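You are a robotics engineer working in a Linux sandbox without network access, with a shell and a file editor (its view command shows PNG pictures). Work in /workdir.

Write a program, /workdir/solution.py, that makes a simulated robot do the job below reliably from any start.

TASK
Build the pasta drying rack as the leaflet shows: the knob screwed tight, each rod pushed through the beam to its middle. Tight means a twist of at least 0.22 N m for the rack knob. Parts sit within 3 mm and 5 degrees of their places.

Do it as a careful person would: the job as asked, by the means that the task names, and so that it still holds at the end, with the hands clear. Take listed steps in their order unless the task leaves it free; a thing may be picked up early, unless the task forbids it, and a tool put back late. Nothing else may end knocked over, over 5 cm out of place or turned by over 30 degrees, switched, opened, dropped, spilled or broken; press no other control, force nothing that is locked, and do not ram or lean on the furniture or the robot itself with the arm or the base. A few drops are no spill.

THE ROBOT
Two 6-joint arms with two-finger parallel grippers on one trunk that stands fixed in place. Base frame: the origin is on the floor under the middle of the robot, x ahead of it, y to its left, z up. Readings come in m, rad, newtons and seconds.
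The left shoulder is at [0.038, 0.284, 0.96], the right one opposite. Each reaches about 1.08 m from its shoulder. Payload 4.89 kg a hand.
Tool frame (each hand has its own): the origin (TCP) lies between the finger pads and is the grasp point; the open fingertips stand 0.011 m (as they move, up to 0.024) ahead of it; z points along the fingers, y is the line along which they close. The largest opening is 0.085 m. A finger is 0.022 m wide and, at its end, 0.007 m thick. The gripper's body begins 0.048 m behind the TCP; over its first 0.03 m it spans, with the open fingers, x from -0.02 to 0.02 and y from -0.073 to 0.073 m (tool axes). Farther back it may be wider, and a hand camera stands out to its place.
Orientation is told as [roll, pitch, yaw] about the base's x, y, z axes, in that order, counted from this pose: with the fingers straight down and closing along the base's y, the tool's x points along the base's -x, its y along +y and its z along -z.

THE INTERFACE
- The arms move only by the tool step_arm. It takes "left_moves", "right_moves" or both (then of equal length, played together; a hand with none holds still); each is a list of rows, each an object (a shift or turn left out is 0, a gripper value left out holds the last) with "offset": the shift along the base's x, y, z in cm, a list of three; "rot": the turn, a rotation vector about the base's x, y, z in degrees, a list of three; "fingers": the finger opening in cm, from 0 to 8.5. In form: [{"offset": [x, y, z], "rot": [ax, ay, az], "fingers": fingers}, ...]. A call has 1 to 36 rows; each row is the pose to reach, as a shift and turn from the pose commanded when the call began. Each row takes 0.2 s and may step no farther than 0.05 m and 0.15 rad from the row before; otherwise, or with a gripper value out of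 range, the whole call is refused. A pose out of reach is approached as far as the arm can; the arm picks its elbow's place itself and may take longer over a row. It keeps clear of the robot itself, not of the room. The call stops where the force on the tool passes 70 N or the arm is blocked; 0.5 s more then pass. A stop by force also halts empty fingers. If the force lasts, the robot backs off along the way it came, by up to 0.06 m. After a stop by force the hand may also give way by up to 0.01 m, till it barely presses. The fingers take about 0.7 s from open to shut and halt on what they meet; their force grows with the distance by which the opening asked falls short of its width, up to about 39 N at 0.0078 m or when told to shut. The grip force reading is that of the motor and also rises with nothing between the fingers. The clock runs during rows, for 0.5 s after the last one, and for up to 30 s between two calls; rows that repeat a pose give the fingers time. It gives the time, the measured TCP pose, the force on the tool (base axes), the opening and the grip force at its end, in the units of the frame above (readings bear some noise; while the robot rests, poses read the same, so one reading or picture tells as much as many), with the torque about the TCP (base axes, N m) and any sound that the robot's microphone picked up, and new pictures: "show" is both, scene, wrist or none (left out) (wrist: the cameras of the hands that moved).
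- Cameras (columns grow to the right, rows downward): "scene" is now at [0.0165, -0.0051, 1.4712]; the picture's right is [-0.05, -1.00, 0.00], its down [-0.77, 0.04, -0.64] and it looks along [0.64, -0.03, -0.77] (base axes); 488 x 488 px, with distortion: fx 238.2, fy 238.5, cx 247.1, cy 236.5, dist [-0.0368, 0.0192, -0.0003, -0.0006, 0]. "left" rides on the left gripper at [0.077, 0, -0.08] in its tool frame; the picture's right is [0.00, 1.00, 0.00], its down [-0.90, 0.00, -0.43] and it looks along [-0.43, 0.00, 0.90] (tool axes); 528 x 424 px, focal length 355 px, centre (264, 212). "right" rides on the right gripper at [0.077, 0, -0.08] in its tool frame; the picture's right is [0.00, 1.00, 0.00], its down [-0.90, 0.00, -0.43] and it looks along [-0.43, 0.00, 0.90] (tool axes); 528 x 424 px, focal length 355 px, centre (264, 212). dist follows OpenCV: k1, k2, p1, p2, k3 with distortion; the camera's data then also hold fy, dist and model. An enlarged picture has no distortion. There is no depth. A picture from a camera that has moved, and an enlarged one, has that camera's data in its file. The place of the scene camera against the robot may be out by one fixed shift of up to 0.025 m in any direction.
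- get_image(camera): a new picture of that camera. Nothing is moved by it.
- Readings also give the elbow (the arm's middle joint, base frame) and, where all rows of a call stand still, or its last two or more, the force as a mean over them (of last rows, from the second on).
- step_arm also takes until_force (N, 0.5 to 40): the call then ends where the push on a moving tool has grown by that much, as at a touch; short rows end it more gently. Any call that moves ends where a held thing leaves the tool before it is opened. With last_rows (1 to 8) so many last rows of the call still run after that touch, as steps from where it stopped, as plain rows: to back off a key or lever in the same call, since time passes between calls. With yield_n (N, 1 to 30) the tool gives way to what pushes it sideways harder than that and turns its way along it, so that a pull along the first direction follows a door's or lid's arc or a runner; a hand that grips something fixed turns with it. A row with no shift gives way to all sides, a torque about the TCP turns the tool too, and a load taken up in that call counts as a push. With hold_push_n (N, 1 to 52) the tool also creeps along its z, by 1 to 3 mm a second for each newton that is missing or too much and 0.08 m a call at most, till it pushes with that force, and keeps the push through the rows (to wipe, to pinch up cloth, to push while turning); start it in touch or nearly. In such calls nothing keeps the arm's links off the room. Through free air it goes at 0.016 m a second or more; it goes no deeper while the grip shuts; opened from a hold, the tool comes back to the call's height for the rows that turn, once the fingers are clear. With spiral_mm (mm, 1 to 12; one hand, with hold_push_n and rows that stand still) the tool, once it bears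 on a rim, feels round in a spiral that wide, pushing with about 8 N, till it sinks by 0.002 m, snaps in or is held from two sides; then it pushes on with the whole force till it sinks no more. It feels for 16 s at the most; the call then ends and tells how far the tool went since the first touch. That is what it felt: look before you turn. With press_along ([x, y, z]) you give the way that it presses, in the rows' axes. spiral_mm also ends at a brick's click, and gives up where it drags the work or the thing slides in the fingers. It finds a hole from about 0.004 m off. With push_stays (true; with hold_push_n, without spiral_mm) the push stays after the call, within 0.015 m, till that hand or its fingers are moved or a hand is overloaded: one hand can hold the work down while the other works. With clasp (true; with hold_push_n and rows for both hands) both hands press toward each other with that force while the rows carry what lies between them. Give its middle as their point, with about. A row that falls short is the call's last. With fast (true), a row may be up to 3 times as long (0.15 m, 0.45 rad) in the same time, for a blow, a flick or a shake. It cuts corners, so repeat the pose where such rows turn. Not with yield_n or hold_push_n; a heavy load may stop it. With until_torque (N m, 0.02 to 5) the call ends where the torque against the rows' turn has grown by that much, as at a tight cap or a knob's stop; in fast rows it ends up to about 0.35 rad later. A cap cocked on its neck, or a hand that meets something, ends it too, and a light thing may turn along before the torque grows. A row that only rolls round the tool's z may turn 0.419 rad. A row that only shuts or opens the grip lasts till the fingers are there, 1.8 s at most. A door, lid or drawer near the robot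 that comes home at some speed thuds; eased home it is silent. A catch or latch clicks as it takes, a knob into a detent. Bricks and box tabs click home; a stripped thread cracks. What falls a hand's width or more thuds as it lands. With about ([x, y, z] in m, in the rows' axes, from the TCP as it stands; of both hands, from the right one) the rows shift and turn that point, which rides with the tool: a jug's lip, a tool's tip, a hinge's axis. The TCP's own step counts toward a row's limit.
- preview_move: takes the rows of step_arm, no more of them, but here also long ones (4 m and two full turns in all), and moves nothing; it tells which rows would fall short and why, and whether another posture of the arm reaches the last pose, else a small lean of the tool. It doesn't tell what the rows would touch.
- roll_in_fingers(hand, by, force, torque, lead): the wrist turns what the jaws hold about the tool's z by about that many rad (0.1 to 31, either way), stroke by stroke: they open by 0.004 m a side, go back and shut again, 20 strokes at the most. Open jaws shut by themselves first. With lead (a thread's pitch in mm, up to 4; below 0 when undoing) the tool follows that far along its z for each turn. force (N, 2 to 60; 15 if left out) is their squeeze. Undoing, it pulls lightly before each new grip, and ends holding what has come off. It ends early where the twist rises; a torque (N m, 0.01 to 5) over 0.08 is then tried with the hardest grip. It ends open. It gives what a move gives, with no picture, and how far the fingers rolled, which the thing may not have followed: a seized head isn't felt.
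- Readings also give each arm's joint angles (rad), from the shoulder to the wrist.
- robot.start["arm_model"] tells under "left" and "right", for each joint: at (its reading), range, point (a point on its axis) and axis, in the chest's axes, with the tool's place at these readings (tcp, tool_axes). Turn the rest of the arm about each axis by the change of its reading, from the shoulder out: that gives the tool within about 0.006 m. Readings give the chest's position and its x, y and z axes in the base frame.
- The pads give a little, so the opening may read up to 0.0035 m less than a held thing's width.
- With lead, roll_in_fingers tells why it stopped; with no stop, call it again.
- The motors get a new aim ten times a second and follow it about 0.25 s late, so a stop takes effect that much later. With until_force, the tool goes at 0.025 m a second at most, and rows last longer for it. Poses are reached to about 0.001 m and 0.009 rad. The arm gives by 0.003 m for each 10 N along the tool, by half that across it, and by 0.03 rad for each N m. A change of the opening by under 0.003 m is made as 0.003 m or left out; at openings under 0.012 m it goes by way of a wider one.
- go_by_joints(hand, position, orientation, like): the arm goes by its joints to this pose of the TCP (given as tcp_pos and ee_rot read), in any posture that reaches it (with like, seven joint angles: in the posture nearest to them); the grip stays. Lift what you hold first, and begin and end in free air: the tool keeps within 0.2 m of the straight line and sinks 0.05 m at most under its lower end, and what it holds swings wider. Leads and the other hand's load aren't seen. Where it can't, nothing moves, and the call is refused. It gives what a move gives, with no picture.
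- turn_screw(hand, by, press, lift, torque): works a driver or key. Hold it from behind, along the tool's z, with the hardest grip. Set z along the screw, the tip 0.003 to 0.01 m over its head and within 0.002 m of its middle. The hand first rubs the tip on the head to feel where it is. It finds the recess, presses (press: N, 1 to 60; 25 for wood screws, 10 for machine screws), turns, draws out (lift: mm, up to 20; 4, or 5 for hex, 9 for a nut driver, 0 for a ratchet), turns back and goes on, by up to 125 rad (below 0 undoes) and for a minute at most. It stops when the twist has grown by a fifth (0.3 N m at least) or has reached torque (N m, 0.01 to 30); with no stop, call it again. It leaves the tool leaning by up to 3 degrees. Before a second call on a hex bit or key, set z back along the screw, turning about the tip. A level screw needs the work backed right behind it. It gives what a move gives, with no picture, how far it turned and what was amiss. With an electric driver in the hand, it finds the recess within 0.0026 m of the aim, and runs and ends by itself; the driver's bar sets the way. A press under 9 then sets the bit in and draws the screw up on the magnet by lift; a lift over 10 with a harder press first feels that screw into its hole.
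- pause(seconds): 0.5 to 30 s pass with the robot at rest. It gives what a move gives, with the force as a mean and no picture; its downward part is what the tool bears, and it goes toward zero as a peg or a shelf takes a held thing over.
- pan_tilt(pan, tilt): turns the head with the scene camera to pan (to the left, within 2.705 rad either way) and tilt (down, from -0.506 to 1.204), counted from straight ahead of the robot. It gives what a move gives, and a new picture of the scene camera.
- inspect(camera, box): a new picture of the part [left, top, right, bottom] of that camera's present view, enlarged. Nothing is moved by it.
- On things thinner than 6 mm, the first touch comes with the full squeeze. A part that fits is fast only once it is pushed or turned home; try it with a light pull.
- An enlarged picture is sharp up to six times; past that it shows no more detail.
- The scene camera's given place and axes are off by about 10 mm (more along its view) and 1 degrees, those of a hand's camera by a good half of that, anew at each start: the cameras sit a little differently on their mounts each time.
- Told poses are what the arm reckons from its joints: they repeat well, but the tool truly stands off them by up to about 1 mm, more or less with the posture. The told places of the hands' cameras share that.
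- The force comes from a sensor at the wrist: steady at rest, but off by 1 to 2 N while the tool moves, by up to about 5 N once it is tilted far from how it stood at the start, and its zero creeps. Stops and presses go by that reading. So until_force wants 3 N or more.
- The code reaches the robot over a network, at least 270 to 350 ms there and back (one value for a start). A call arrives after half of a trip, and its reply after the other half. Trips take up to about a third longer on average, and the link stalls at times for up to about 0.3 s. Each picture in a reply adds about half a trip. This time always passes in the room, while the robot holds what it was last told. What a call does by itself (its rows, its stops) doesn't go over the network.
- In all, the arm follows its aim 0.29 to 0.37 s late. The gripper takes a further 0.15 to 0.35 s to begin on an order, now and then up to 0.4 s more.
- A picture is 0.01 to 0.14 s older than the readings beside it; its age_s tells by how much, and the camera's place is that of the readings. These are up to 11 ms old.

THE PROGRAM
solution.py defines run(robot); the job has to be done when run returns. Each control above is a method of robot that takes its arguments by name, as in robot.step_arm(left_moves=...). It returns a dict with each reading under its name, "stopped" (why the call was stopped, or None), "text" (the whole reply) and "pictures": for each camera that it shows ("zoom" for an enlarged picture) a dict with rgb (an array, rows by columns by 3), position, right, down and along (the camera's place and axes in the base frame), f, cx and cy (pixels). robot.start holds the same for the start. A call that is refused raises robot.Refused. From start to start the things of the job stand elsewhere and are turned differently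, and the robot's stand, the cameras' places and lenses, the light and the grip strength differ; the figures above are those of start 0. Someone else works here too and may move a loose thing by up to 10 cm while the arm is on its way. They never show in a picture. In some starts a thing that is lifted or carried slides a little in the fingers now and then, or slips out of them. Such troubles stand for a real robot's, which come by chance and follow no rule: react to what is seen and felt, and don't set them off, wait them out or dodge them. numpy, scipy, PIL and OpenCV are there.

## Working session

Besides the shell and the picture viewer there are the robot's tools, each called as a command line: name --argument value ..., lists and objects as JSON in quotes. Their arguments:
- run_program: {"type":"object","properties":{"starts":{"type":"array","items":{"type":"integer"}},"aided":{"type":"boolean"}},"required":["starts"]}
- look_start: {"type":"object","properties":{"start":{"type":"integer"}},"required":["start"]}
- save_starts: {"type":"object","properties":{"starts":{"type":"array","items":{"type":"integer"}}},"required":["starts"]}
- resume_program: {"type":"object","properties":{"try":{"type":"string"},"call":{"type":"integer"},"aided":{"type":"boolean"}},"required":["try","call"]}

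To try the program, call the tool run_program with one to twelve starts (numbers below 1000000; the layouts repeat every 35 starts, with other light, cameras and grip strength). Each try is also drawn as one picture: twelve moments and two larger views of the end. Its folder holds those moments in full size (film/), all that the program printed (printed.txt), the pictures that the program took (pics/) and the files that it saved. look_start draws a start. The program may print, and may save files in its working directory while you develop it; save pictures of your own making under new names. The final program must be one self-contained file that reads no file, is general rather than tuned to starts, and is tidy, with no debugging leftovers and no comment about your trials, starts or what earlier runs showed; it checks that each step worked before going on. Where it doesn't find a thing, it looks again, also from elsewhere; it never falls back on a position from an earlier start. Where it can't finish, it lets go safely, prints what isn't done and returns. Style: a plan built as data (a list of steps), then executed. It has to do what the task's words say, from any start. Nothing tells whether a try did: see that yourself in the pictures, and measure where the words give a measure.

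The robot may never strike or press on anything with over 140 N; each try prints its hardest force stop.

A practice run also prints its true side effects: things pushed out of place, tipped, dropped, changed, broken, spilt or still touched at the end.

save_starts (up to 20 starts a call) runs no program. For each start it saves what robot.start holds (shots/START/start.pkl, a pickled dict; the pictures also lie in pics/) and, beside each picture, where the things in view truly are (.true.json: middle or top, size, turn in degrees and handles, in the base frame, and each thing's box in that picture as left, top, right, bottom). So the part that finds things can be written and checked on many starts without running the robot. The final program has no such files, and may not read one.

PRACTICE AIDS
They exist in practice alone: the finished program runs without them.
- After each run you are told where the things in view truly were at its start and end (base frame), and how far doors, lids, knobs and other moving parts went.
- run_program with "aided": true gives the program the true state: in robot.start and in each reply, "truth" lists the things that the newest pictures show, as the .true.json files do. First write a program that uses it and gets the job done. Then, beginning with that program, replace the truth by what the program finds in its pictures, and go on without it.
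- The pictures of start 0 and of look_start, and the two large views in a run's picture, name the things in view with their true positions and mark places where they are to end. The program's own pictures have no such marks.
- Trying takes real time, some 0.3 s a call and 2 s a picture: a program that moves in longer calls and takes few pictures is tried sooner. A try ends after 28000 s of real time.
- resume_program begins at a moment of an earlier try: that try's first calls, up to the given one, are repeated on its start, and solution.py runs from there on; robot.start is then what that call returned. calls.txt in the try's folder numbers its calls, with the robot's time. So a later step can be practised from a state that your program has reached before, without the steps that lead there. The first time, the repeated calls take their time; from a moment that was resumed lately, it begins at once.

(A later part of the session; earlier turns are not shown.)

```bash
cd /workdir/dev; cat g_bench.py
```

```text
# ---------------------------------------------------------------- the rack, and how its parts are held

@dataclass(eq=False)
class Seat:
    """A part's place in the rack. The rack's frame lies on top of the post, x along the beam."""
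    kind: Kind
    pose: np.ndarray
    side: str = "left"   # the hand that brings the part
    entry: float = 0.0   # how far over its place the part meets the socket or the stud
    hover: float = 0.0   # how far over that it is aimed
    rest: float = 0.0    # how far over its place it comes to rest
    drop: float = 0.002  # from how far over that it may be let go

    def blocks(self, rack, grow=0.0):
        return placed(rack @ self.pose, self.kind.blocks, grow)


STUD, DECK = STUD_TOP - POST_TOP, BEAM_TOP - NOTCH_DEPTH
BASE_SEAT = Seat(BASE, shift(z=-POST_TOP - SOCKET_FLOOR))
POST_SEAT = Seat(POST, shift(z=-POST_TOP) @ turn(Y, -90), entry=BOSS_TOP - SOCKET_FLOOR, hover=0.012)
BEAM_SEAT = Seat(BEAM, shift(z=-NOTCH_DEPTH), entry=STUD + NOTCH_DEPTH, hover=0.008)
SPACER_SEAT = Seat(SPACER, shift(z=DECK) @ turn(Z, 30), entry=STUD - DECK, hover=0.015, drop=0.012)
KNOB_SEAT = Seat(KNOB, shift(z=DECK + SPACER_TOP) @ turn(Z, 30), entry=STUD - DECK - SPACER_TOP, hover=0.015, rest=0.006)
ROD_SEATS = [Seat(ROD, shift(x, 0, HOLE_HEIGHT - NOTCH_DEPTH) @ turn(Z, 90), "right") for x in HOLES]
SEATS = [BASE_SEAT, POST_SEAT, BEAM_SEAT, SPACER_SEAT, KNOB_SEAT, *ROD_SEATS]

HOVER, LIFT, SIDE_STEP = 0.08, 0.06, 0.05
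SAG = 0.06   # room under a carried rod, in case that it droops
STAND_OFF = 0.042   # how near to the beam's middle the fingers come with a rod
TOP_VIEW = hand_pose((-0.04, 0, 0.14), 0, -20)   # of the left hand on the rack
ROD_VIEW = hand_pose((-0.089, 0, 0.126), 0, -25)   # of the right hand on a rod in its seat
STEADY_HOLD = hand_pose((0, 0, -0.1), 0, -80)   # of the left hand on the post, under the beam
ROD_WAY = [(-0.08, 0.11), (-0.16, 0.06), (-0.16, -0.009), (-0.143, -0.009)]   # along and over the hole's axis


def before(seat):
    return SEATS[:SEATS.index(seat)]


def rack_outline(seats):
    """The edges near the top of the post, with these parts in their seats."""
    def crown_outline(eye):
        out = []
        for seat in seats:
            edges = moved(seat.kind.outline, seat.pose)(eye)
            others = [b for other in seats if other is not seat for b in other.blocks(np.eye(4), -0.0002)]
            out.append(edges[(edges[:, 2] > -0.03) & ~hidden(edges[:, :3], eye, others)])
        return np.vstack(out)
    return crown_outline


def stations(seat, rack, tool):
    """The poses that the tool, at this pose on the part, passes on its way into the seat and out again."""
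    home = rack @ seat.pose @ tool
    if seat.kind is ROD:
        *way, home = [rack @ seat.pose @ shift(x, 0, z) @ tool for x, z in ROD_WAY + [(-STAND_OFF, 0)]]
    else:
        way = [shift(z=seat.entry + seat.hover) @ home @ shift(y=side * SIDE_STEP) for side in (1, -1)]
    return np.array(way + [home, home @ shift(z=-LIFT)])


Grasp = namedtuple("Grasp", "tool opening cost")


def grasps(kind, point, fingers, leans, yaws=(0,), offsets=(0,)):
    """Poses of the tool in a part's frame. fingers: how low their tips reach and their opening, from roomy to tight."""
    out = []
    for (rank, (floor, opening)), lean, yaw, offset in product(enumerate(fingers), leans, yaws, offsets):
        tool = hand_pose(point + offset * X, yaw, lean)
        balls = carried(tool, hand_balls(kind.width))
        tool = tool @ shift(z=(np.min(balls[:, 2] - balls[:, 3]) - floor) / -tool[2, 2])
        out.append(Grasp(tool, opening, 2 * rank + abs(lean) / 25 + 60 * abs(offset)))
    return out


def tipped(kind, degrees, up=Z):
    """The change of a part's pose as it tips by so much on the table: a long one about its length."""
    middle, half = kind.blocks[0]
    axes = turn(X if kind.period else Y, degrees)
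    rise = (np.abs(up @ axes[:3, :3]) - np.abs(up)) @ half * (kind is not ROD)
    return pose(rise * up) @ middle @ axes @ inv(middle)


LEANS = (0, -15, -28, 15, 30, 45, 60)
ROLLS = {ROD: range(-40, 41, 10), POST: (0, 25, -25), BEAM: (0, 18, -18, 28, -28)}
FINGERS = {BASE: [(0.0225, OPEN)], POST: [(-0.009, 0.045), (-0.003, 0.033)], BEAM: [(0.008, 0.045), (0.013, 0.034)],
           SPACER: [(0.001, 0.04), (0.001, 0.033)], KNOB: [(0.006, 0.05), (0.009, 0.042)],
           ROD: [(-0.0138, 0.028), (-0.009, 0.024), (-0.004, 0.02)]}
TO_CARRY = {BASE: grasps(BASE, 0.028 * Z, FINGERS[BASE], LEANS[:5]),
            POST: grasps(POST, 0.12 * X, FINGERS[POST], LEANS, (0, 180)),
            BEAM: grasps(BEAM, 0.02 * Z, FINGERS[BEAM], LEANS),
            SPACER: grasps(SPACER, 0.011 * Z, FINGERS[SPACER], LEANS),
            KNOB: grasps(KNOB, 0.016 * Z, FINGERS[KNOB], LEANS),
            ROD: grasps(ROD, 0 * X, FINGERS[ROD][-1:], LEANS, offsets=(0, 0.05, -0.05, 0.09, -0.09))}
TO_BUILD = {POST: grasps(POST, 0.08 * X, FINGERS[POST][:1], (45,)),
            BEAM: grasps(BEAM, 0.02 * Z, FINGERS[BEAM], (0, -10)),
            SPACER: grasps(SPACER, 0.004 * Z, FINGERS[SPACER], (0, -15)),
            KNOB: grasps(KNOB, 0.016 * Z, FINGERS[KNOB], (0,)),
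            ROD: grasps(ROD, 0 * X, FINGERS[ROD], (-32,))}
# A fallen knob is turned about the line on which the fingers close. A fallen beam is taken by its top edges and set
# down tipped so far that it falls on its next face. STAGES: the tilts at which to set them down, the best first.
TO_RIGHT = {KNOB: [Grasp(hand_pose(0.0145 * Z, 0, lean) @ shift(z=0.006 - fingertip(KNOB.width)), 0.046, 0)
                   for lean in range(-180, 180, 15)],
            BEAM: [grasp._replace(tool=inv(tipped(BEAM, roll)) @ grasp.tool)
                   for roll, floor, opening in ((0, 0.013, 0.04), (90, 0.018, 0.036), (-90, 0.018, 0.036), (180, 0.022, 0.032))
                   for grasp in grasps(BEAM, 0.02 * Z, [(floor, opening)], LEANS[:5], offsets=(0.026, -0.026, 0.07, -0.07))]}
STAGES = {KNOB: (0, 90), BEAM: (0, 34, 124, 90, 180)}


def spins(kind, up=Z):
    """The turns under which a lying part can be taken, and what speaks against each.

    A long part that lies far off is taken with the hand leaning sideways; a square one then tips up as the fingers shut.
    """
    turns, costs = [], []
    for yaw, roll in product(np.arange(0, 360, kind.period or 15), ROLLS.get(kind, [0])):
        turns.append(turn(Z, yaw) @ tipped(kind, roll, up @ turn(Z, yaw)[:3, :3]))
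        costs.append(abs(roll) / (25 if kind is ROD else 5))
    return np.array(turns), np.array(costs)


# ---------------------------------------------------------------- the work place

PARKS = {"left": hand_pose((0.5, 0.55, 1.1)), "right": hand_pose((0.5, -0.55, 1.1))}
FIRST_GUESS_OF_TOP = 0.74


class Bench:
    """The two hands, and what is known of the table and the things on it."""

    def __init__(self, robot):
        readings = dict(robot.start)
        self.hands = {side: Hand(robot, readings, side) for side in PARKS}
        self.top, self.edges, self.back = FIRST_GUESS_OF_TOP, None, FAR + 0.04
        self.loose, self.built, self.rack = [], [], None

    def lying(self, kind):
        return [thing for thing in self.loose if thing.kind is kind]

    def place(self, seat):
        return self.rack @ seat.pose

    def open_seats(self):
        return [seat for seat in SEATS if seat not in self.built]

    def things(self, without=None):
        """All known things, loose or built."""
        return [thing for thing in self.loose if thing is not without] + [Thing(s.kind, self.place(s)) for s in self.built]

    def lacking(self, kind):
        """How many things of this kind are neither built nor known to lie about."""
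        return sum(seat.kind is kind for seat in self.open_seats()) + (kind is REST) - len(self.lying(kind))

    def strays(self):
        """The loose things that have fallen over or on others, the highest first."""
        return sorted((thing for thing in self.loose if not lies_flat(thing, self.top)), key=lambda thing: -thing.pose[2, 3])

    def furniture(self):
        return [block((0.5, -1.2, 0.6), (1.5, 1.2, self.top - 0.003)), block((self.back, -1.2, 0.6), (1.5, 1.2, 1.3)),
                block((0.6, 0.7, 0.6), (1.5, 1.2, 1.0)), block((0.6, -0.8, 0.6), (1.5, -1.2, 1.0))]

    def blocks(self, without=None, grow=0.0):
        """The blocks of all loose and built parts but this one."""
        return ([b for thing in self.loose if thing is not without for b in thing.blocks(grow)]
                + [b for seat in self.built if seat is not without for b in seat.blocks(self.rack, grow)])

    def surroundings(self, thing):
        """What a hand has to keep clear of at a loose thing; the fingers may come down to what a stray one lies on."""
        return self.furniture() + placed(shift(z=-0.004 * (thing in self.strays())), self.blocks(thing))

    def steadying_arm(self, rack):
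        left = self.hands["left"]
        return left.blocks(left.arm.solve([rack @ STEADY_HOLD])[0][0])

    def surroundings_at(self, seat, thing, berth=0.015):
        """The same by the time that this seat's turn has come."""
        gone = {other.kind for other in before(seat) if other not in self.built} - {ROD}
        others = [b for other in self.loose if other is not thing and other.kind not in gone for b in other.blocks()]
        rack = [b for other in before(seat) for b in other.blocks(self.rack, berth * (other is not BASE_SEAT))]
        return self.furniture() + others + rack + (self.steadying_arm(self.rack) if seat.kind is ROD else [])

    def clutter(self):
        """Blocks that cover all places where a part may be, for as long as these aren't known."""
        seats = self.open_seats()[:1] if self.built else []
        return [block((0.5, -1.2, 0.6), (1.5, 1.2, self.top + 0.05))] + [b for seat in seats for b in seat.blocks(self.rack)]

    def go(self, side, tool, opening=None, avoid=()):
        """Brings a hand to a pose, with the other one out of the way."""
        (other,) = PARKS.keys() - {side}
        if not self.hands[other].steadying:
            self.park(other)
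        self.travel(side, tool, opening, avoid)
        return self.hands[side]

    def travel(self, side, tool, opening=None, avoid=()):
        hand, (other,) = self.hands[side], [hand for hand in self.hands.values() if hand.side != side]
        if hand.steadying:
            hand.let_go(0.06)
        table = block((0.5, -1.2, 0.6), (1.5, 1.2, self.top))
        hand.travel(tool, [table, *self.furniture(), *self.blocks(), *other.blocks(other.angles), *avoid], opening)

    def park(self, side):
        if gap(self.hands[side].tool, PARKS[side])[0] > 0.02:
            self.travel(side, PARKS[side], OPEN)

    def inside(self, points):
        """How far each set of points keeps within the table's edges."""
        return -np.max(points[..., :2] @ self.edges[:, :2].T + self.edges[:, 2], (-1, -2))

    def take_stock(self, views):
        """The first time, finds all things in the views; later, follows the rack and forgets what isn't where it lay."""
        first = self.edges is None
        self.edges = table_edges(views, self.top)
        if self.built:
            for base in find(BASE, views, self.top, self.edges, self.things()[len(self.loose) + 1:], 1):
                rack = self.rack_on(flattened(base, self.top))
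                distance, angle = gap(rack, self.rack)
                if distance > 0.006 or angle > 3:
                    self.rack = rack
        self.loose = [thing for thing in self.loose if still_there(thing, views, self.top, self.things(thing))]
        for kind in filter(self.lacking, KINDS if first else [REST]):
            for thing in find(kind, views, self.top, self.edges, self.things(), self.lacking(kind)):
                self.top = thing.pose[2, 3] if kind is BASE else self.top
                self.note(thing)

    def note(self, thing):
        self.loose.append(thing)
        self.back = max(self.back, corners(thing.blocks())[:, 0].max() + 0.03)

    def rack_on(self, base):
        """The rack's frame over a base at this pose, turned as nearly as can be like the present one."""
        return min(base @ spins(BASE)[0] @ inv(BASE_SEAT.pose), key=lambda rack: gap(rack, self.rack)[1])


# ---------------------------------------------------------------- planning

Pick = namedtuple("Pick", "cost side thing spin grasp goal")


def efforts(hand, places, grasp, blocks):
    """For each of a part's poses: how awkward it is to take the part or to leave it there."""
    tools = places @ grasp.tool
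    out = hand.effort(tools, grasp.opening, blocks)
    for further, opening in ((tools @ shift(z=-HOVER), OPEN), (shift(z=LIFT) @ tools, grasp.opening)):
        good = np.isfinite(out)
        if good.any():
            out[good] = np.maximum(out[good], hand.effort(further[good], opening, blocks))
    return out


def plan_take(bench, side, thing, grasp, blocks):
    turns, costs = spins(thing.kind, thing.pose[2, :3])
    costs = costs + grasp.cost + efforts(bench.hands[side], thing.pose @ turns, grasp, blocks)
    for tool in bench.hands[side].in_vain:
        costs += 5 * (norm((thing.pose @ turns @ grasp.tool - tool) * (0.02, 0.02, 0.02, 1), axis=(1, 2)) < 0.005)
    return Pick(costs.min(), side, thing, turns[costs.argmin()], grasp, None)


def cheapest(picks):
    return min((pick for pick in picks if np.isfinite(pick.cost)), key=lambda pick: pick.cost, default=None)


def serves(bench, seat, rack, tool, opening):
    """Does the seat's hand, at this pose on its part, get it into a rack that stands there?"""
    blocks = bench.furniture() + [b for other in before(seat) for b in other.blocks(rack, -0.003)]
    return np.isfinite(bench.hands[seat.side].effort(stations(seat, rack, tool), opening, blocks, 0)).all()


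def grasps_into(bench, seat, rack):
    return [grasp for grasp in TO_BUILD[seat.kind] if serves(bench, seat, rack, grasp.tool, grasp.opening)]


def workable(bench, rack):
    """Do the hands reach all that there is to do on a rack that stands there?"""
    holds = rack @ np.array([TOP_VIEW, STEADY_HOLD @ shift(z=-HOVER), STEADY_HOLD])
    return (np.isfinite(bench.hands["left"].effort(holds, OPEN, bench.furniture())).all()
            and all(grasps_into(bench, seat, rack) for seat in SEATS[1:]))


def due(bench, kind):
    """The parts to choose from. A rod that has left the rest goes first, since the growing rack may cover it."""
    return [thing for thing in bench.lying(kind) if thing.pose[2, 3] < bench.top + 0.011] or bench.lying(kind)


def plan_fetch(bench, seat):
    """The best way to take a part for this seat from where it lies, or None."""
    usable = grasps_into(bench, seat, bench.rack)
    return cheapest(plan_take(bench, seat.side, thing, grasp, bench.surroundings_at(seat, thing))
                    for thing in due(bench, seat.kind) for grasp in usable)


def free_spots(bench, kind, without, near):
    """Poses at which such a thing lies clear of all else and of the rack's site, and what speaks against each."""
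    middle = kind.blocks[0].frame[0, 3] * X
    grid = lattice((0.21, 0.03), (0.6, 0.03), None, None, None, (180, 15 if kind.period else 30))
    spots = shift(0.8, 0, bench.top + kind.level) @ grid @ pose(-middle)
    ends = carried(spots, fill(kind.blocks, 1.0))
    inside = np.where(ends[..., 0].max(1) < FAR, bench.inside(ends), 0)
    spots, inside = spots[inside > 0.025], inside[inside > 0.025]
    site = BASE_SEAT.blocks(bench.rack) if kind is not BASE and bench.rack is not None else []
    apart = clearance(carried(spots, fill(kind.blocks, 0.03)), bench.blocks(without) + site)
    away = norm((spots @ pose(middle))[:, :2, 3] - near[:2], axis=1)
    costs = 40 * np.maximum(0.06 - apart, 0) + 30 * np.maximum(0.06 - inside, 0) + 5 * away
    return spots[apart > 0.03], costs[apart > 0.03]


def plan_put(hand, grasp, goals, costs, blocks):
    """The cost of the best of these goals for a thing that is held so, and that goal."""
    order = np.argsort(costs)[:np.count_nonzero(np.isfinite(costs))]
    if not len(order):
        return np.inf, None
    order = np.unique(order[(np.linspace(0, 1, 300) ** 2 * (len(order) - 1)).round().astype(int)])
    costs = costs[order] + efforts(hand, goals[order], grasp, blocks)
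    return costs.min(), goals[order][costs.argmin()] if np.isfinite(costs.min()) else None


def plan_carry(bench, thing, goals, costs):
    """The best way to bring a thing to one of the goals, or None. The hand keeps well off the rack where it can."""
    roomy, tight = (bench.surroundings(thing) + [b for seat in bench.built[1:] for b in seat.blocks(bench.rack, berth)]
                    for berth in (0.015, 0.004))
    usable = TO_RIGHT[thing.kind] if thing.kind in TO_RIGHT and thing in bench.strays() else TO_CARRY[thing.kind]
    for blocks in [roomy, tight][:len(bench.built) or 1]:
        takes, best = [plan_take(bench, side, thing, grasp, blocks) for side in bench.hands for grasp in usable], None
        for take in sorted(takes, key=lambda pick: pick.cost):
            if np.isfinite(take.cost) and (best is None or take.cost + costs.min() < best.cost):
                cost, goal = plan_put(bench.hands[take.side], take.grasp, goals, costs, roomy)
                best = cheapest([take._replace(cost=take.cost + cost, goal=goal), *filter(None, [best])])
        if best:
            return best
    return None


def plan_handy(bench, thing):
    """A way to lay a part where its hand can take it for the rack; failing that, toward the middle of the table."""
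    seat = next(seat for seat in bench.open_seats() if seat.kind is thing.kind)
    spots, costs = free_spots(bench, thing.kind, thing, thing.blocks()[0].frame[:3, 3])
    for grasp in grasps_into(bench, seat, bench.rack)[:1] if len(spots) else []:
        handy = costs + efforts(bench.hands[seat.side], spots, grasp, bench.surroundings_at(seat, thing, 0.05))
        pick = plan_carry(bench, thing, spots, handy)
        if pick:
            return pick
    spots, costs = free_spots(bench, thing.kind, thing, bench.rack[:3, 3])
    costs[norm((spots - thing.pose)[:, :3, 3], axis=1) < 0.05] = np.inf
    return plan_carry(bench, thing, spots, costs) if len(spots) else None


def plan_rehouse(bench, thing):
    """A way to make a part handy or, where the fingers don't get at it, to move one of its neighbours."""
    neighbours = [other for other in bench.loose if other is not thing and other.kind not in (BASE, REST)
                  and clearance(fill(other.blocks()), thing.blocks()) < 0.03]
    return next(filter(None, (plan_handy(bench, part) for part in [thing] + neighbours)), None)


def plan_right(bench, thing):
    """A way to lay a stray part flat on a free spot or, where that takes more than one go, to turn it nearer to that."""
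    spots, costs = free_spots(bench, thing.kind, thing, thing.blocks()[0].frame[:3, 3])
    picks = []
    for stage, tilt in enumerate(STAGES.get(thing.kind, [0]) if len(spots) else []):
        goals = np.vstack([spots @ tipped(thing.kind, degrees) for degrees in (tilt, -tilt)])
        averted = (1 + goals[:, 0, 2]) * (thing.kind is KNOB)   # a lying knob is best taken with its top toward the robot
        picks.append(plan_carry(bench, thing, goals, np.tile(costs, 2) + stage * (4 + 3 * averted)))
    return cheapest(filter(None, picks))


def plan_looks(bench, hand, thing):
    """The cost of the best two poses from which the hand's camera sees a thing from unlike sides, and these poses."""
    middle, points = thing.blocks()[0].frame, fill(thing.blocks(), 0.03)[:, :3] + 0.02 * Z
    tools = np.array([hand_pose(middle[:3, 3], yaw, lean) @ shift(z=-away)
                      for yaw, lean, away in product(range(0, 360, 20), range(-30, 61, 15), (0.12, 0.18, 0.26))])
    costs = hand.effort(tools, OPEN, bench.surroundings(None) + bench.clutter(), 0.02)
    ways = (tools @ hand.mount - middle)[:, :3, 3]
    view, screens = View(hand.lens, None), bench.blocks(grow=-0.002)
    for k in np.flatnonzero(np.isfinite(costs)):
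        view.camera, view.screens = tools[k] @ hand.mount, screens + placed(tools[k], finger_screens(OPEN))
        costs[k] += 5 * norm(ways[k]) - 10 * np.mean(view.sees(points))
    ways = (ways / norm(ways, axis=1)[:, None] @ middle[:3, :3])[:, bool(thing.kind.period):]
    apart = norm(ways[:, None] - ways, axis=2)
    pairs = np.where(apart > 0.25, costs[:, None] + costs - 20 * np.minimum(apart, 0.5), np.inf)
    return pairs.min(), tools[list(np.unravel_index(pairs.argmin(), pairs.shape))]
```

```bash
cd /workdir/dev; cat e_hand.py f_find.py
```

```text
class Trouble(Exception):
    """Something didn't go as it should."""


@dataclass(eq=False)
class Thing:
    kind: Kind
    pose: np.ndarray

    def blocks(self, grow=0.0):
        return placed(self.pose, self.kind.blocks, grow)


def camera_pose(picture):
    axes = np.array([picture["right"], picture["down"], picture["along"]]).T
    return pose(picture["position"], Rotation.from_matrix(axes).as_matrix())


def steps_between(a, b, step):
    distance, angle = gap(a, b)
    count = int(max(distance / step, angle / min(6.0, 300 * step))) + 1
    return [between(a, b, (k + 1) / count) for k in range(count)]


class Hand:
    """One arm with its gripper and camera. Its poses count as the camera's told place has them."""

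    def __init__(self, robot, readings, side):
        self.robot, self.readings, self.side = robot, readings, side
        self.arm = Arm(readings["arm_model"][side], readings["chest position"])
        self.lens, self.mount, self.offset, self.aim = None, NOMINAL_MOUNT, np.eye(4), self.told
        self.held = None      # the kind of thing in the fingers
        self.grip = None      # its pose in the tool's frame
        self.home = None      # the place that it was taken from
        self.way_out = None   # the pose to draw back to from close work
        self.steadying = False   # it holds the post of the rack
        self.in_vain = []     # poses at which it failed to take a thing

    def call(self, control, **arguments):
        reply = getattr(self.robot, control)(**arguments)
        self.readings.update(reply)
        return reply

    def read(self, name):
        return np.array(self.readings[f"{self.side}_{name}"])

    @property
    def told(self):
        return pose(self.read("tcp_pos"), Rotation.from_euler("xyz", self.read("ee_rot")).as_matrix()) @ DOWN

    @property
    def tool(self):
        return self.told @ self.offset

    @property
    def target(self):
        return self.aim @ self.offset

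    @property
    def opening(self):
        return float(np.clip(self.read("opening"), 0, OPEN))

    @property
    def angles(self):
        return self.read("joint angles")[self.arm.joints]

    def load(self, tool, grow=0.0):
        """The blocks of the held thing, with the tool at this pose."""
        return placed(tool @ self.grip, self.held.blocks, grow) if self.held else []

    def blocks(self, angles):
        """Blocks round this arm, for the other one to keep away from."""
        (tool,), (balls,) = self.arm.follow(angles[None])
        hand = [block((-0.045, -0.045, -0.25), (0.1, 0.045, -0.07)), block((-0.02, -0.075, -0.08), (0.02, 0.075, 0.024))]
        return [Block(pose(ball[:3]), np.full(3, 0.055)) for ball in balls] + placed(tool, hand)

    def room(self, angles, opening, blocks, load=()):
        """How far the arm, the hand and its load keep from the blocks at each row of joint angles."""
        tools, arm = self.arm.follow(angles)
        hand = carried(tools, np.vstack([hand_balls(opening), *load]))
        apart = norm(hand[:, 5:, None, :3] - arm[:, None, :8, :3], axis=-1) - hand[:, 5:, None, 3]
        return np.minimum(clearance(np.concatenate([arm, hand], 1), blocks), apart.min((1, 2)) - 0.04)

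    def effort(self, tools, opening, blocks, margin=0.002):
        """How awkward each of these poses is for the arm; endless where it lacks the reach or the room."""
        angles, _ = self.arm.solve(tools)
        slack = np.minimum(angles - self.arm.low, self.arm.high - angles).min(1)
        good = slack > 0.15
        if good.any():
            good[good] = self.room(angles[good], opening, blocks) > margin
        return np.where(good, 0.3 * np.abs(angles[:, 5]) + 2 * np.maximum(0.5 - slack, 0), np.inf)

    def play(self, tools, opening=None, **options):
        """Takes the tool through these poses, a row each. Returns why it stopped short, if it did."""
        for first in range(0, len(tools), 26):
            way = [tool @ inv(self.offset) for tool in tools[first:first + 26]]
            rows = [{"offset": (100 * (to[:3, 3] - self.aim[:3, 3])).tolist(),
                     "rot": np.degrees(rotvec(to @ inv(self.aim))).tolist()} for to in way]
            if opening is not None:
                rows[0]["fingers"] = 100 * opening
            stopped = self.call("step_arm", **{f"{self.side}_moves": rows}, **options)["stopped"]
            if stopped:
                fine = [p for a, b in zip([self.aim] + way, way) for p in steps_between(a, b, 0.0002)]
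                self.aim = min(fine, key=lambda p: norm(p[:3, 3] - self.read("tcp_pos")))
            else:
                self.aim = way[-1]
            distance, angle = gap(self.aim, self.told)
            if distance > 0.012 or angle > 4:
                self.aim, stopped = self.told, stopped or "fell short"
            self.check_load()
            if stopped:
                return stopped
        return None

    def straight(self, goal, step=0.02, rest=0, **options):
        """Goes straight to a pose, or from each to the next of several."""
        way = [self.target, *np.reshape(goal, (-1, 4, 4))]
        return self.play([p for a, b in zip(way, way[1:]) for p in steps_between(a, b, step)] + way[-1:] * rest, **options)

    def glide(self, goal, step=0.02, rest=0, opening=None):
        """The same through free air."""
        stopped = self.straight(goal, step, rest, opening=opening)
        if stopped:
            raise Trouble(f"the {self.side} hand was stopped: {stopped}")

    def travel(self, goal, blocks, opening=None):
        """Goes to a pose by a way that keeps clear of the blocks."""
        (end,), (reached,) = self.arm.solve([goal])
        if not reached:
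            raise Trouble(f"the {self.side} arm doesn't reach there")
        load = fill(self.load(np.eye(4)), 0.025) if self.held else ()
        widest = max(self.opening, opening or 0)
        start = self.angles
        least = self.room(np.array([start, end]), widest, blocks, load) - 0.002
        if least[1] < -0.005:
            raise Trouble(f"there is no room for the {self.side} hand")

        def spaced(a, b):
            return np.linspace(a, b, 2 + int(norm(b - a) / 0.02))

        def free(a, b):
            angles = spaced(a, b)
            needed = np.minimum(least[0] + 0.05 * norm(angles - start, axis=1), least[1] + 0.05 * norm(angles - end, axis=1))
            return (np.all((angles >= np.minimum(self.arm.low, start)) & (angles <= np.maximum(self.arm.high, start)))
                    and np.all(self.room(angles, widest, blocks, load) > np.minimum(needed, 0.03)))

        way = find_route(start, end, free)
        if way is None:
            raise Trouble(f"the {self.side} arm finds no way")
        rows = []
        for a, b in zip(way, way[1:]):
            tools = self.arm.follow(spaced(a, b))[0]
            spans = np.array([gap(p, q) for p, q in zip(tools, tools[1:])]) / (0.035, 6.0)
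            count = int(spans.max() * len(spans)) + 1
            rows += [*self.arm.follow(np.linspace(a, b, count + 1)[1:])[0], tools[-1]]
        self.way_out = None
        stopped = self.play(rows[:-2] + [goal] * 3, opening)
        self.aim = self.told
        if stopped:
            raise Trouble(f"the {self.side} arm was stopped on its way: {stopped}")

    def settle(self, goal, point, way):
        """Comes up to the goal along this way, and again with a better aim till this point of the tool is on its line."""
        for _ in range(4):
            self.play(steps_between(self.target, pose(-0.007 * way) @ goal, 0.02) + [pose(-0.0035 * way) @ goal, goal, goal])
            miss = apply(goal, point) - apply(self.tool, point)
            miss -= (miss @ way) * way
            if not 0.0003 < norm(miss) < 0.005:
                break
            self.aim = pose(-0.9 * miss) @ self.aim

    def set_fingers(self, opening):
        self.call("step_arm", **{f"{self.side}_moves": [{"fingers": 100 * opening}]})

    def check_load(self):
        if self.held and self.opening < self.held.width - 0.006:
            name, self.held = self.held.name, None
            raise Trouble(f"the {name} slipped out of the fingers")

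    def let_go(self, opening):
        """Opens the fingers and draws them back."""
        self.held, self.steadying = None, False
        self.set_fingers(opening)
        self.aim = self.told
        self.way_out = self.target @ shift(z=-0.06)
        self.glide(self.way_out)

    def picture(self, box=None):
        if box is None:
            return self.call("get_image", camera=self.side)["pictures"][self.side]
        return self.call("inspect", camera=self.side, box=[int(b) for b in box])["pictures"]["zoom"]

    def calibrate(self):
        """Finds how the camera sits on the hand, from pictures of the empty fingers."""
        shots = []
        for opening, close_up in ((0.06, False), (0.04, True), (0.025, True), (OPEN, False)):
            self.call("step_arm", **{f"{self.side}_moves": [{"fingers": 100 * opening}] * 7})
            if not shots:
                self.lens = self.picture()
            height, width = self.lens["rgb"].shape[:2]
            box = (width / 4, height / 2, 3 * width / 4, height) if close_up else None
            shots.append((self.picture(box) if shots else self.lens, self.opening))
        self.mount, support = find_mount(shots)
        return support > PLAUSIBLE

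    def look(self, blocks=None):
        """A view from the hand's camera; if blocks are given, enlarged to just hold them."""
        box = None
        if blocks:
            whole = View(self.lens, self.tool @ self.mount)
            pixels = np.clip(whole.pixels(fill(blocks, 0.05)[:, :3]), 0, whole.size)
            share = np.clip(np.max((pixels.max(0) - pixels.min(0) + 12) / whole.size), 0.2, 1)
            corner = np.clip((pixels.max(0) + pixels.min(0) - share * whole.size) / 2, 0, (1 - share) * whole.size)
            box = np.r_[corner, corner + share * whole.size] if share < 0.9 else None
        picture = self.picture(box)
        tool = camera_pose(picture) @ inv(NOMINAL_MOUNT)
        self.offset = inv(self.told) @ tool
        return View(picture, tool @ self.mount, tool, placed(tool, finger_screens(self.opening)))

    def regard(self, *views):
        """Measures how the held thing sits in the fingers."""
        fitted = find_grip(self.held, self.grip, views or [self.look(self.load(self.tool, 0.006))])
        if fitted.quality > PLAUSIBLE:
            self.grip = fitted.pose @ self.grip
        return fitted.quality > PLAUSIBLE


# ---------------------------------------------------------------- finding things on the table

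CELL = 0.003
FAR = 1.02   # nothing is put down beyond this, where the leaflet and other things stand
GRID = np.stack(np.meshgrid(np.arange(0.45, 1.16, CELL), np.arange(-0.75, 0.75, CELL), indexing="ij"), -1)


def corners(blocks):
    return fill(blocks, 1.0)[:, :3]


def greenness(rgb):
    red, green, blue = np.moveaxis(rgb, -1, 0)
    return np.clip((green - np.maximum(red, blue)) / (green + red + 10), -0.01, 0.06)


def plan_view(views, height, shade=greenness):
    """The shade of each cell of the table's plan at this height, most of all as the nearest view has it; NaN if unseen."""
    points = np.dstack([GRID, np.full(GRID.shape[:2], height)])
    total, weights = np.zeros((2, *GRID.shape[:2]))
    for view in views:
        image = shade(view.smooth)
        for screen in view.screens:
            box = corners([screen])
            if apply(inv(view.camera), box)[:, 2].min() > 0.005:
                cv2.fillConvexPoly(image, cv2.convexHull(np.round(view.pixels(box)).astype(np.int32)), np.nan)
        seen = cv2.remap(image, view.pixels(points).astype(np.float32), None, cv2.INTER_LINEAR, borderValue=np.nan)
        weight = np.isfinite(seen) * norm(points - view.camera[:3, 3], axis=2) ** -12
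        total, weights = total + weight * np.nan_to_num(seen), weights + weight
    return (total / np.where(weights > 0, weights, np.nan)).astype(np.float32)


def table_edges(views, top):
    """The lines (normal and offset) that bound the green table top."""
    green = plan_view(views, top)
    patches = cv2.connectedComponents(cv2.erode((green > 0.015).astype(np.uint8), np.ones((3, 3))))[1]
    sure = np.bincount(patches[green > 0.04], minlength=patches.max() + 1)
    sure[0] = 0
    return ConvexHull(GRID[(sure > 0.15 * sure.max())[patches]]).equations


def stencil(kind, yaw, halo):
    """Weights that answer to the thing's footprint and, by the weight of the halo, to bare table all round it."""
    half = int(norm(corners(kind.blocks)[:, :2], axis=1).max() / CELL) + 6
    cells = np.stack(np.meshgrid(*[CELL * np.arange(-half, half + 1)] * 2, indexing="ij"), -1) @ turn(Z, yaw)[:2, :2]
    if kind.period:
        out = np.min([np.max(np.abs(cells - b.frame[:2, 3]) - b.half[:2], -1) for b in kind.blocks], 0)
    else:
        out = norm(cells, axis=-1) - kind.width / 2
    inside, around = np.clip(0.5 - out / CELL, 0, 1), np.clip(2 - np.abs(out - 0.009) / CELL, 0, 1)
    return (inside / inside.sum() - halo * around / around.sum()).astype(np.float32) / (1 + halo)


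def solidity(views, height):
    return np.nan_to_num(1 - 2 * np.clip(plan_view(views, height) / 0.05, 0, 1))


def likely_places(kind, plan, level, edges, count, halo=1):
    """The poses at which the plan looks most like the thing, and how much."""
    on_table = np.max(GRID @ edges[:, :2].T + edges[:, 2], -1) < -0.015
    yaws = np.arange(0, kind.period or 1, 2.5 if kind is ROD else 4)
    answers = np.stack([cv2.filter2D(plan * on_table, -1, stencil(kind, yaw, halo), borderType=cv2.BORDER_CONSTANT) for yaw in yaws])
    best = answers.max(0) * on_table
    for _ in range(count):
        cell = np.unravel_index(best.argmax(), best.shape)
        at = pose((*GRID[cell], level)) @ turn(Z, yaws[answers[:, cell[0], cell[1]].argmax()])
        yield at, best[cell]
        local = (GRID - GRID[cell]) @ at[:2, :2]
        best[np.all(np.abs(local) < np.maximum(0.7 * kind.blocks[0].half[:2], 0.015), -1)] = 0


def flattened(thing, top):
    """The pose nearest to a thing's in which it lies flat on the table or, a rod, on its rest."""
    levels = top + np.array([ROD_RADIUS, RAIL_TOP] if thing.kind is ROD else [thing.kind.level])
    level = min(levels, key=lambda z: abs(z - thing.pose[2, 3]))
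    return pose((*thing.pose[:2, 3], level)) @ turn(Z, heading(thing.pose[:, 0]))


def lies_flat(thing, top):
    return norm(corners(thing.blocks()) - corners(placed(flattened(thing, top), thing.kind.blocks)), axis=1).max() < 0.0045


def overlaps(thing, others):
    frame, half = thing.blocks()[0]
    axis = carried(frame, np.linspace(-1, 1, 21)[:, None] * (half[0], 0, 0, 0))
    return np.mean(clearance(axis[:, None], [b for other in others for b in other.blocks()]) < 0.001) > 0.4


def glimpse(kind, views, at, known):
    """Fits a thing that lies flat at about this pose, in the view that shows most of it beside the known things."""
    screens = [b for thing in known if {kind, thing.kind} != {ROD, REST} for b in thing.blocks(0.005)]
    view = max((view.behind(screens) for view in views),
               key=lambda v: len(visible_outline(v, kind.outline, at)[0]) ** 2 / norm((v.camera - at)[:3, 3]))
    return fit(kind.outline, [view], at, (0.01, 0.01, 0.01 if kind in (BASE, ROD) else 0, 0, 0, 3 if kind.period else 0), 0.007)


def still_there(thing, views, top, others):
    fitted = glimpse(thing.kind, views, thing.pose, others)
    distance, angle = gap(fitted.pose, thing.pose)
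    return lies_flat(thing, top) and fitted.support > PLAUSIBLE and distance < 0.01 and angle < 3


def find(kind, views, top, edges, known, count):
    """Up to so many things of this kind that the views show lying flat beside the known ones."""
    screens = [b for thing in known if {kind, thing.kind} != {ROD, REST} for b in thing.blocks(0.005)]
    ends = [np.eye(4)] + [shift(x=POST_TOP) @ turn(Z, 180)] * (kind is POST)
    level = top + (ROD_RADIUS + RAIL_TOP) / 2 if kind is ROD else top + kind.level
    plan = solidity([view.behind(screens) for view in views], level + kind.blocks[0].frame[2, 3] + 0.7 * kind.blocks[0].half[2])
    candidates, found = [], []
    for at, likeness in likely_places(kind, plan, level, edges, count + 3):
        fitted = max((glimpse(kind, views, at @ end, known) for end in ends), key=lambda f: (f.support - 0.5) * f.count)
        if likeness > 0.4 and fitted.support > PLAUSIBLE:
            candidates.append((likeness * fitted.support, Thing(kind, fitted.pose)))
    for _, thing in sorted(candidates, key=lambda entry: -entry[0]):
        if kind is not BASE:
            thing.pose = flattened(thing, top)
        if not overlaps(thing, known + found):
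            found.append(thing)
    return found[:count]


def opened(plan, size):
    """The plan without what is narrower than this."""
    return cv2.morphologyEx(plan, cv2.MORPH_OPEN, cv2.getStructuringElement(cv2.MORPH_ELLIPSE, (int(size / CELL) | 1,) * 2))


def suspects(kind, views, top, edges, known):
    """Where a part may lie that isn't clear of all else: narrow things on the green, dark or pale spots anywhere."""
    views = [view.behind(b for thing in known if kind.period or thing.kind is not BASE for b in thing.blocks(0.003)) for view in views]
    if kind.period:
        plan = solidity(views, top + 0.015)
        plan[opened(plan, 2 * kind.blocks[0].half[1] + 0.02) > -0.5] = 0
    else:
        plan = plan_view(views, top + 0.03, lambda rgb: np.log(20 + rgb[..., 2]) * (1 if kind is SPACER else -1))
        plan = np.nan_to_num(plan, nan=np.nanmedian(plan))
        plan = opened(plan, 0.4 * kind.width) - opened(plan, 2 * kind.width)
    plan *= (GRID[..., 0] < FAR) & (np.abs(GRID[..., 1]) < 0.65)
    return [at for at, _ in likely_places(kind, plan, top + kind.level, edges, 4, not kind.period)]


ATTITUDES = {POST: [np.eye(4), turn(Z, 180)], BEAM: [turn(X, roll) for roll in (0, 90, 180, 270)],
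             KNOB: [np.eye(4), turn(Y, 180)] + [turn(Z, yaw) @ turn(Y, tilt) for yaw in range(0, 360, 45) for tilt in (55, 90, 135)]}


def recognise(kind, views, at, known):
    """The part that lies about here or somewhat higher, in any attitude and maybe on others; None if there is none."""
    at = at @ kind.blocks[0].frame
    spread = (0.024, 0.008), (0.015, 0.003), (0.024, 0.004), None, (12, 2), (4, 2)
    moves = shift(z=0.02) @ (lattice(*spread) if kind.period else lattice((0.021, 0.003), (0.021, 0.003), spread[2]))
    freedom = (0.005, 0.003, 0.003, 5 * (kind is not ROD), 2, 2) if kind.period else (0.003, 0.003, 0.003, 12, 12, 12)
    blur = np.clip(0.001 * pixels_per_metre(views[0], kind.outline, at), 1.5, 8)
    fits = []
    for attitude in ATTITUDES.get(kind, [np.eye(4)]):
        own = attitude @ inv(kind.blocks[0].frame)
        for start in sweep(views, moved(kind.outline, own), at, moves, blur, 4 if kind.period else 2, 120):
            fitted = fit(moved(kind.outline, own), views, start, freedom, 0.003)
            if fitted.support > 0.75 and fitted.count > 60 and not overlaps(Thing(kind, fitted.pose @ own), known):
                fits.append(fitted._replace(pose=fitted.pose @ own))
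    return Thing(kind, max(fits, key=lambda f: f.support + f.weakest).pose) if fits else None
```

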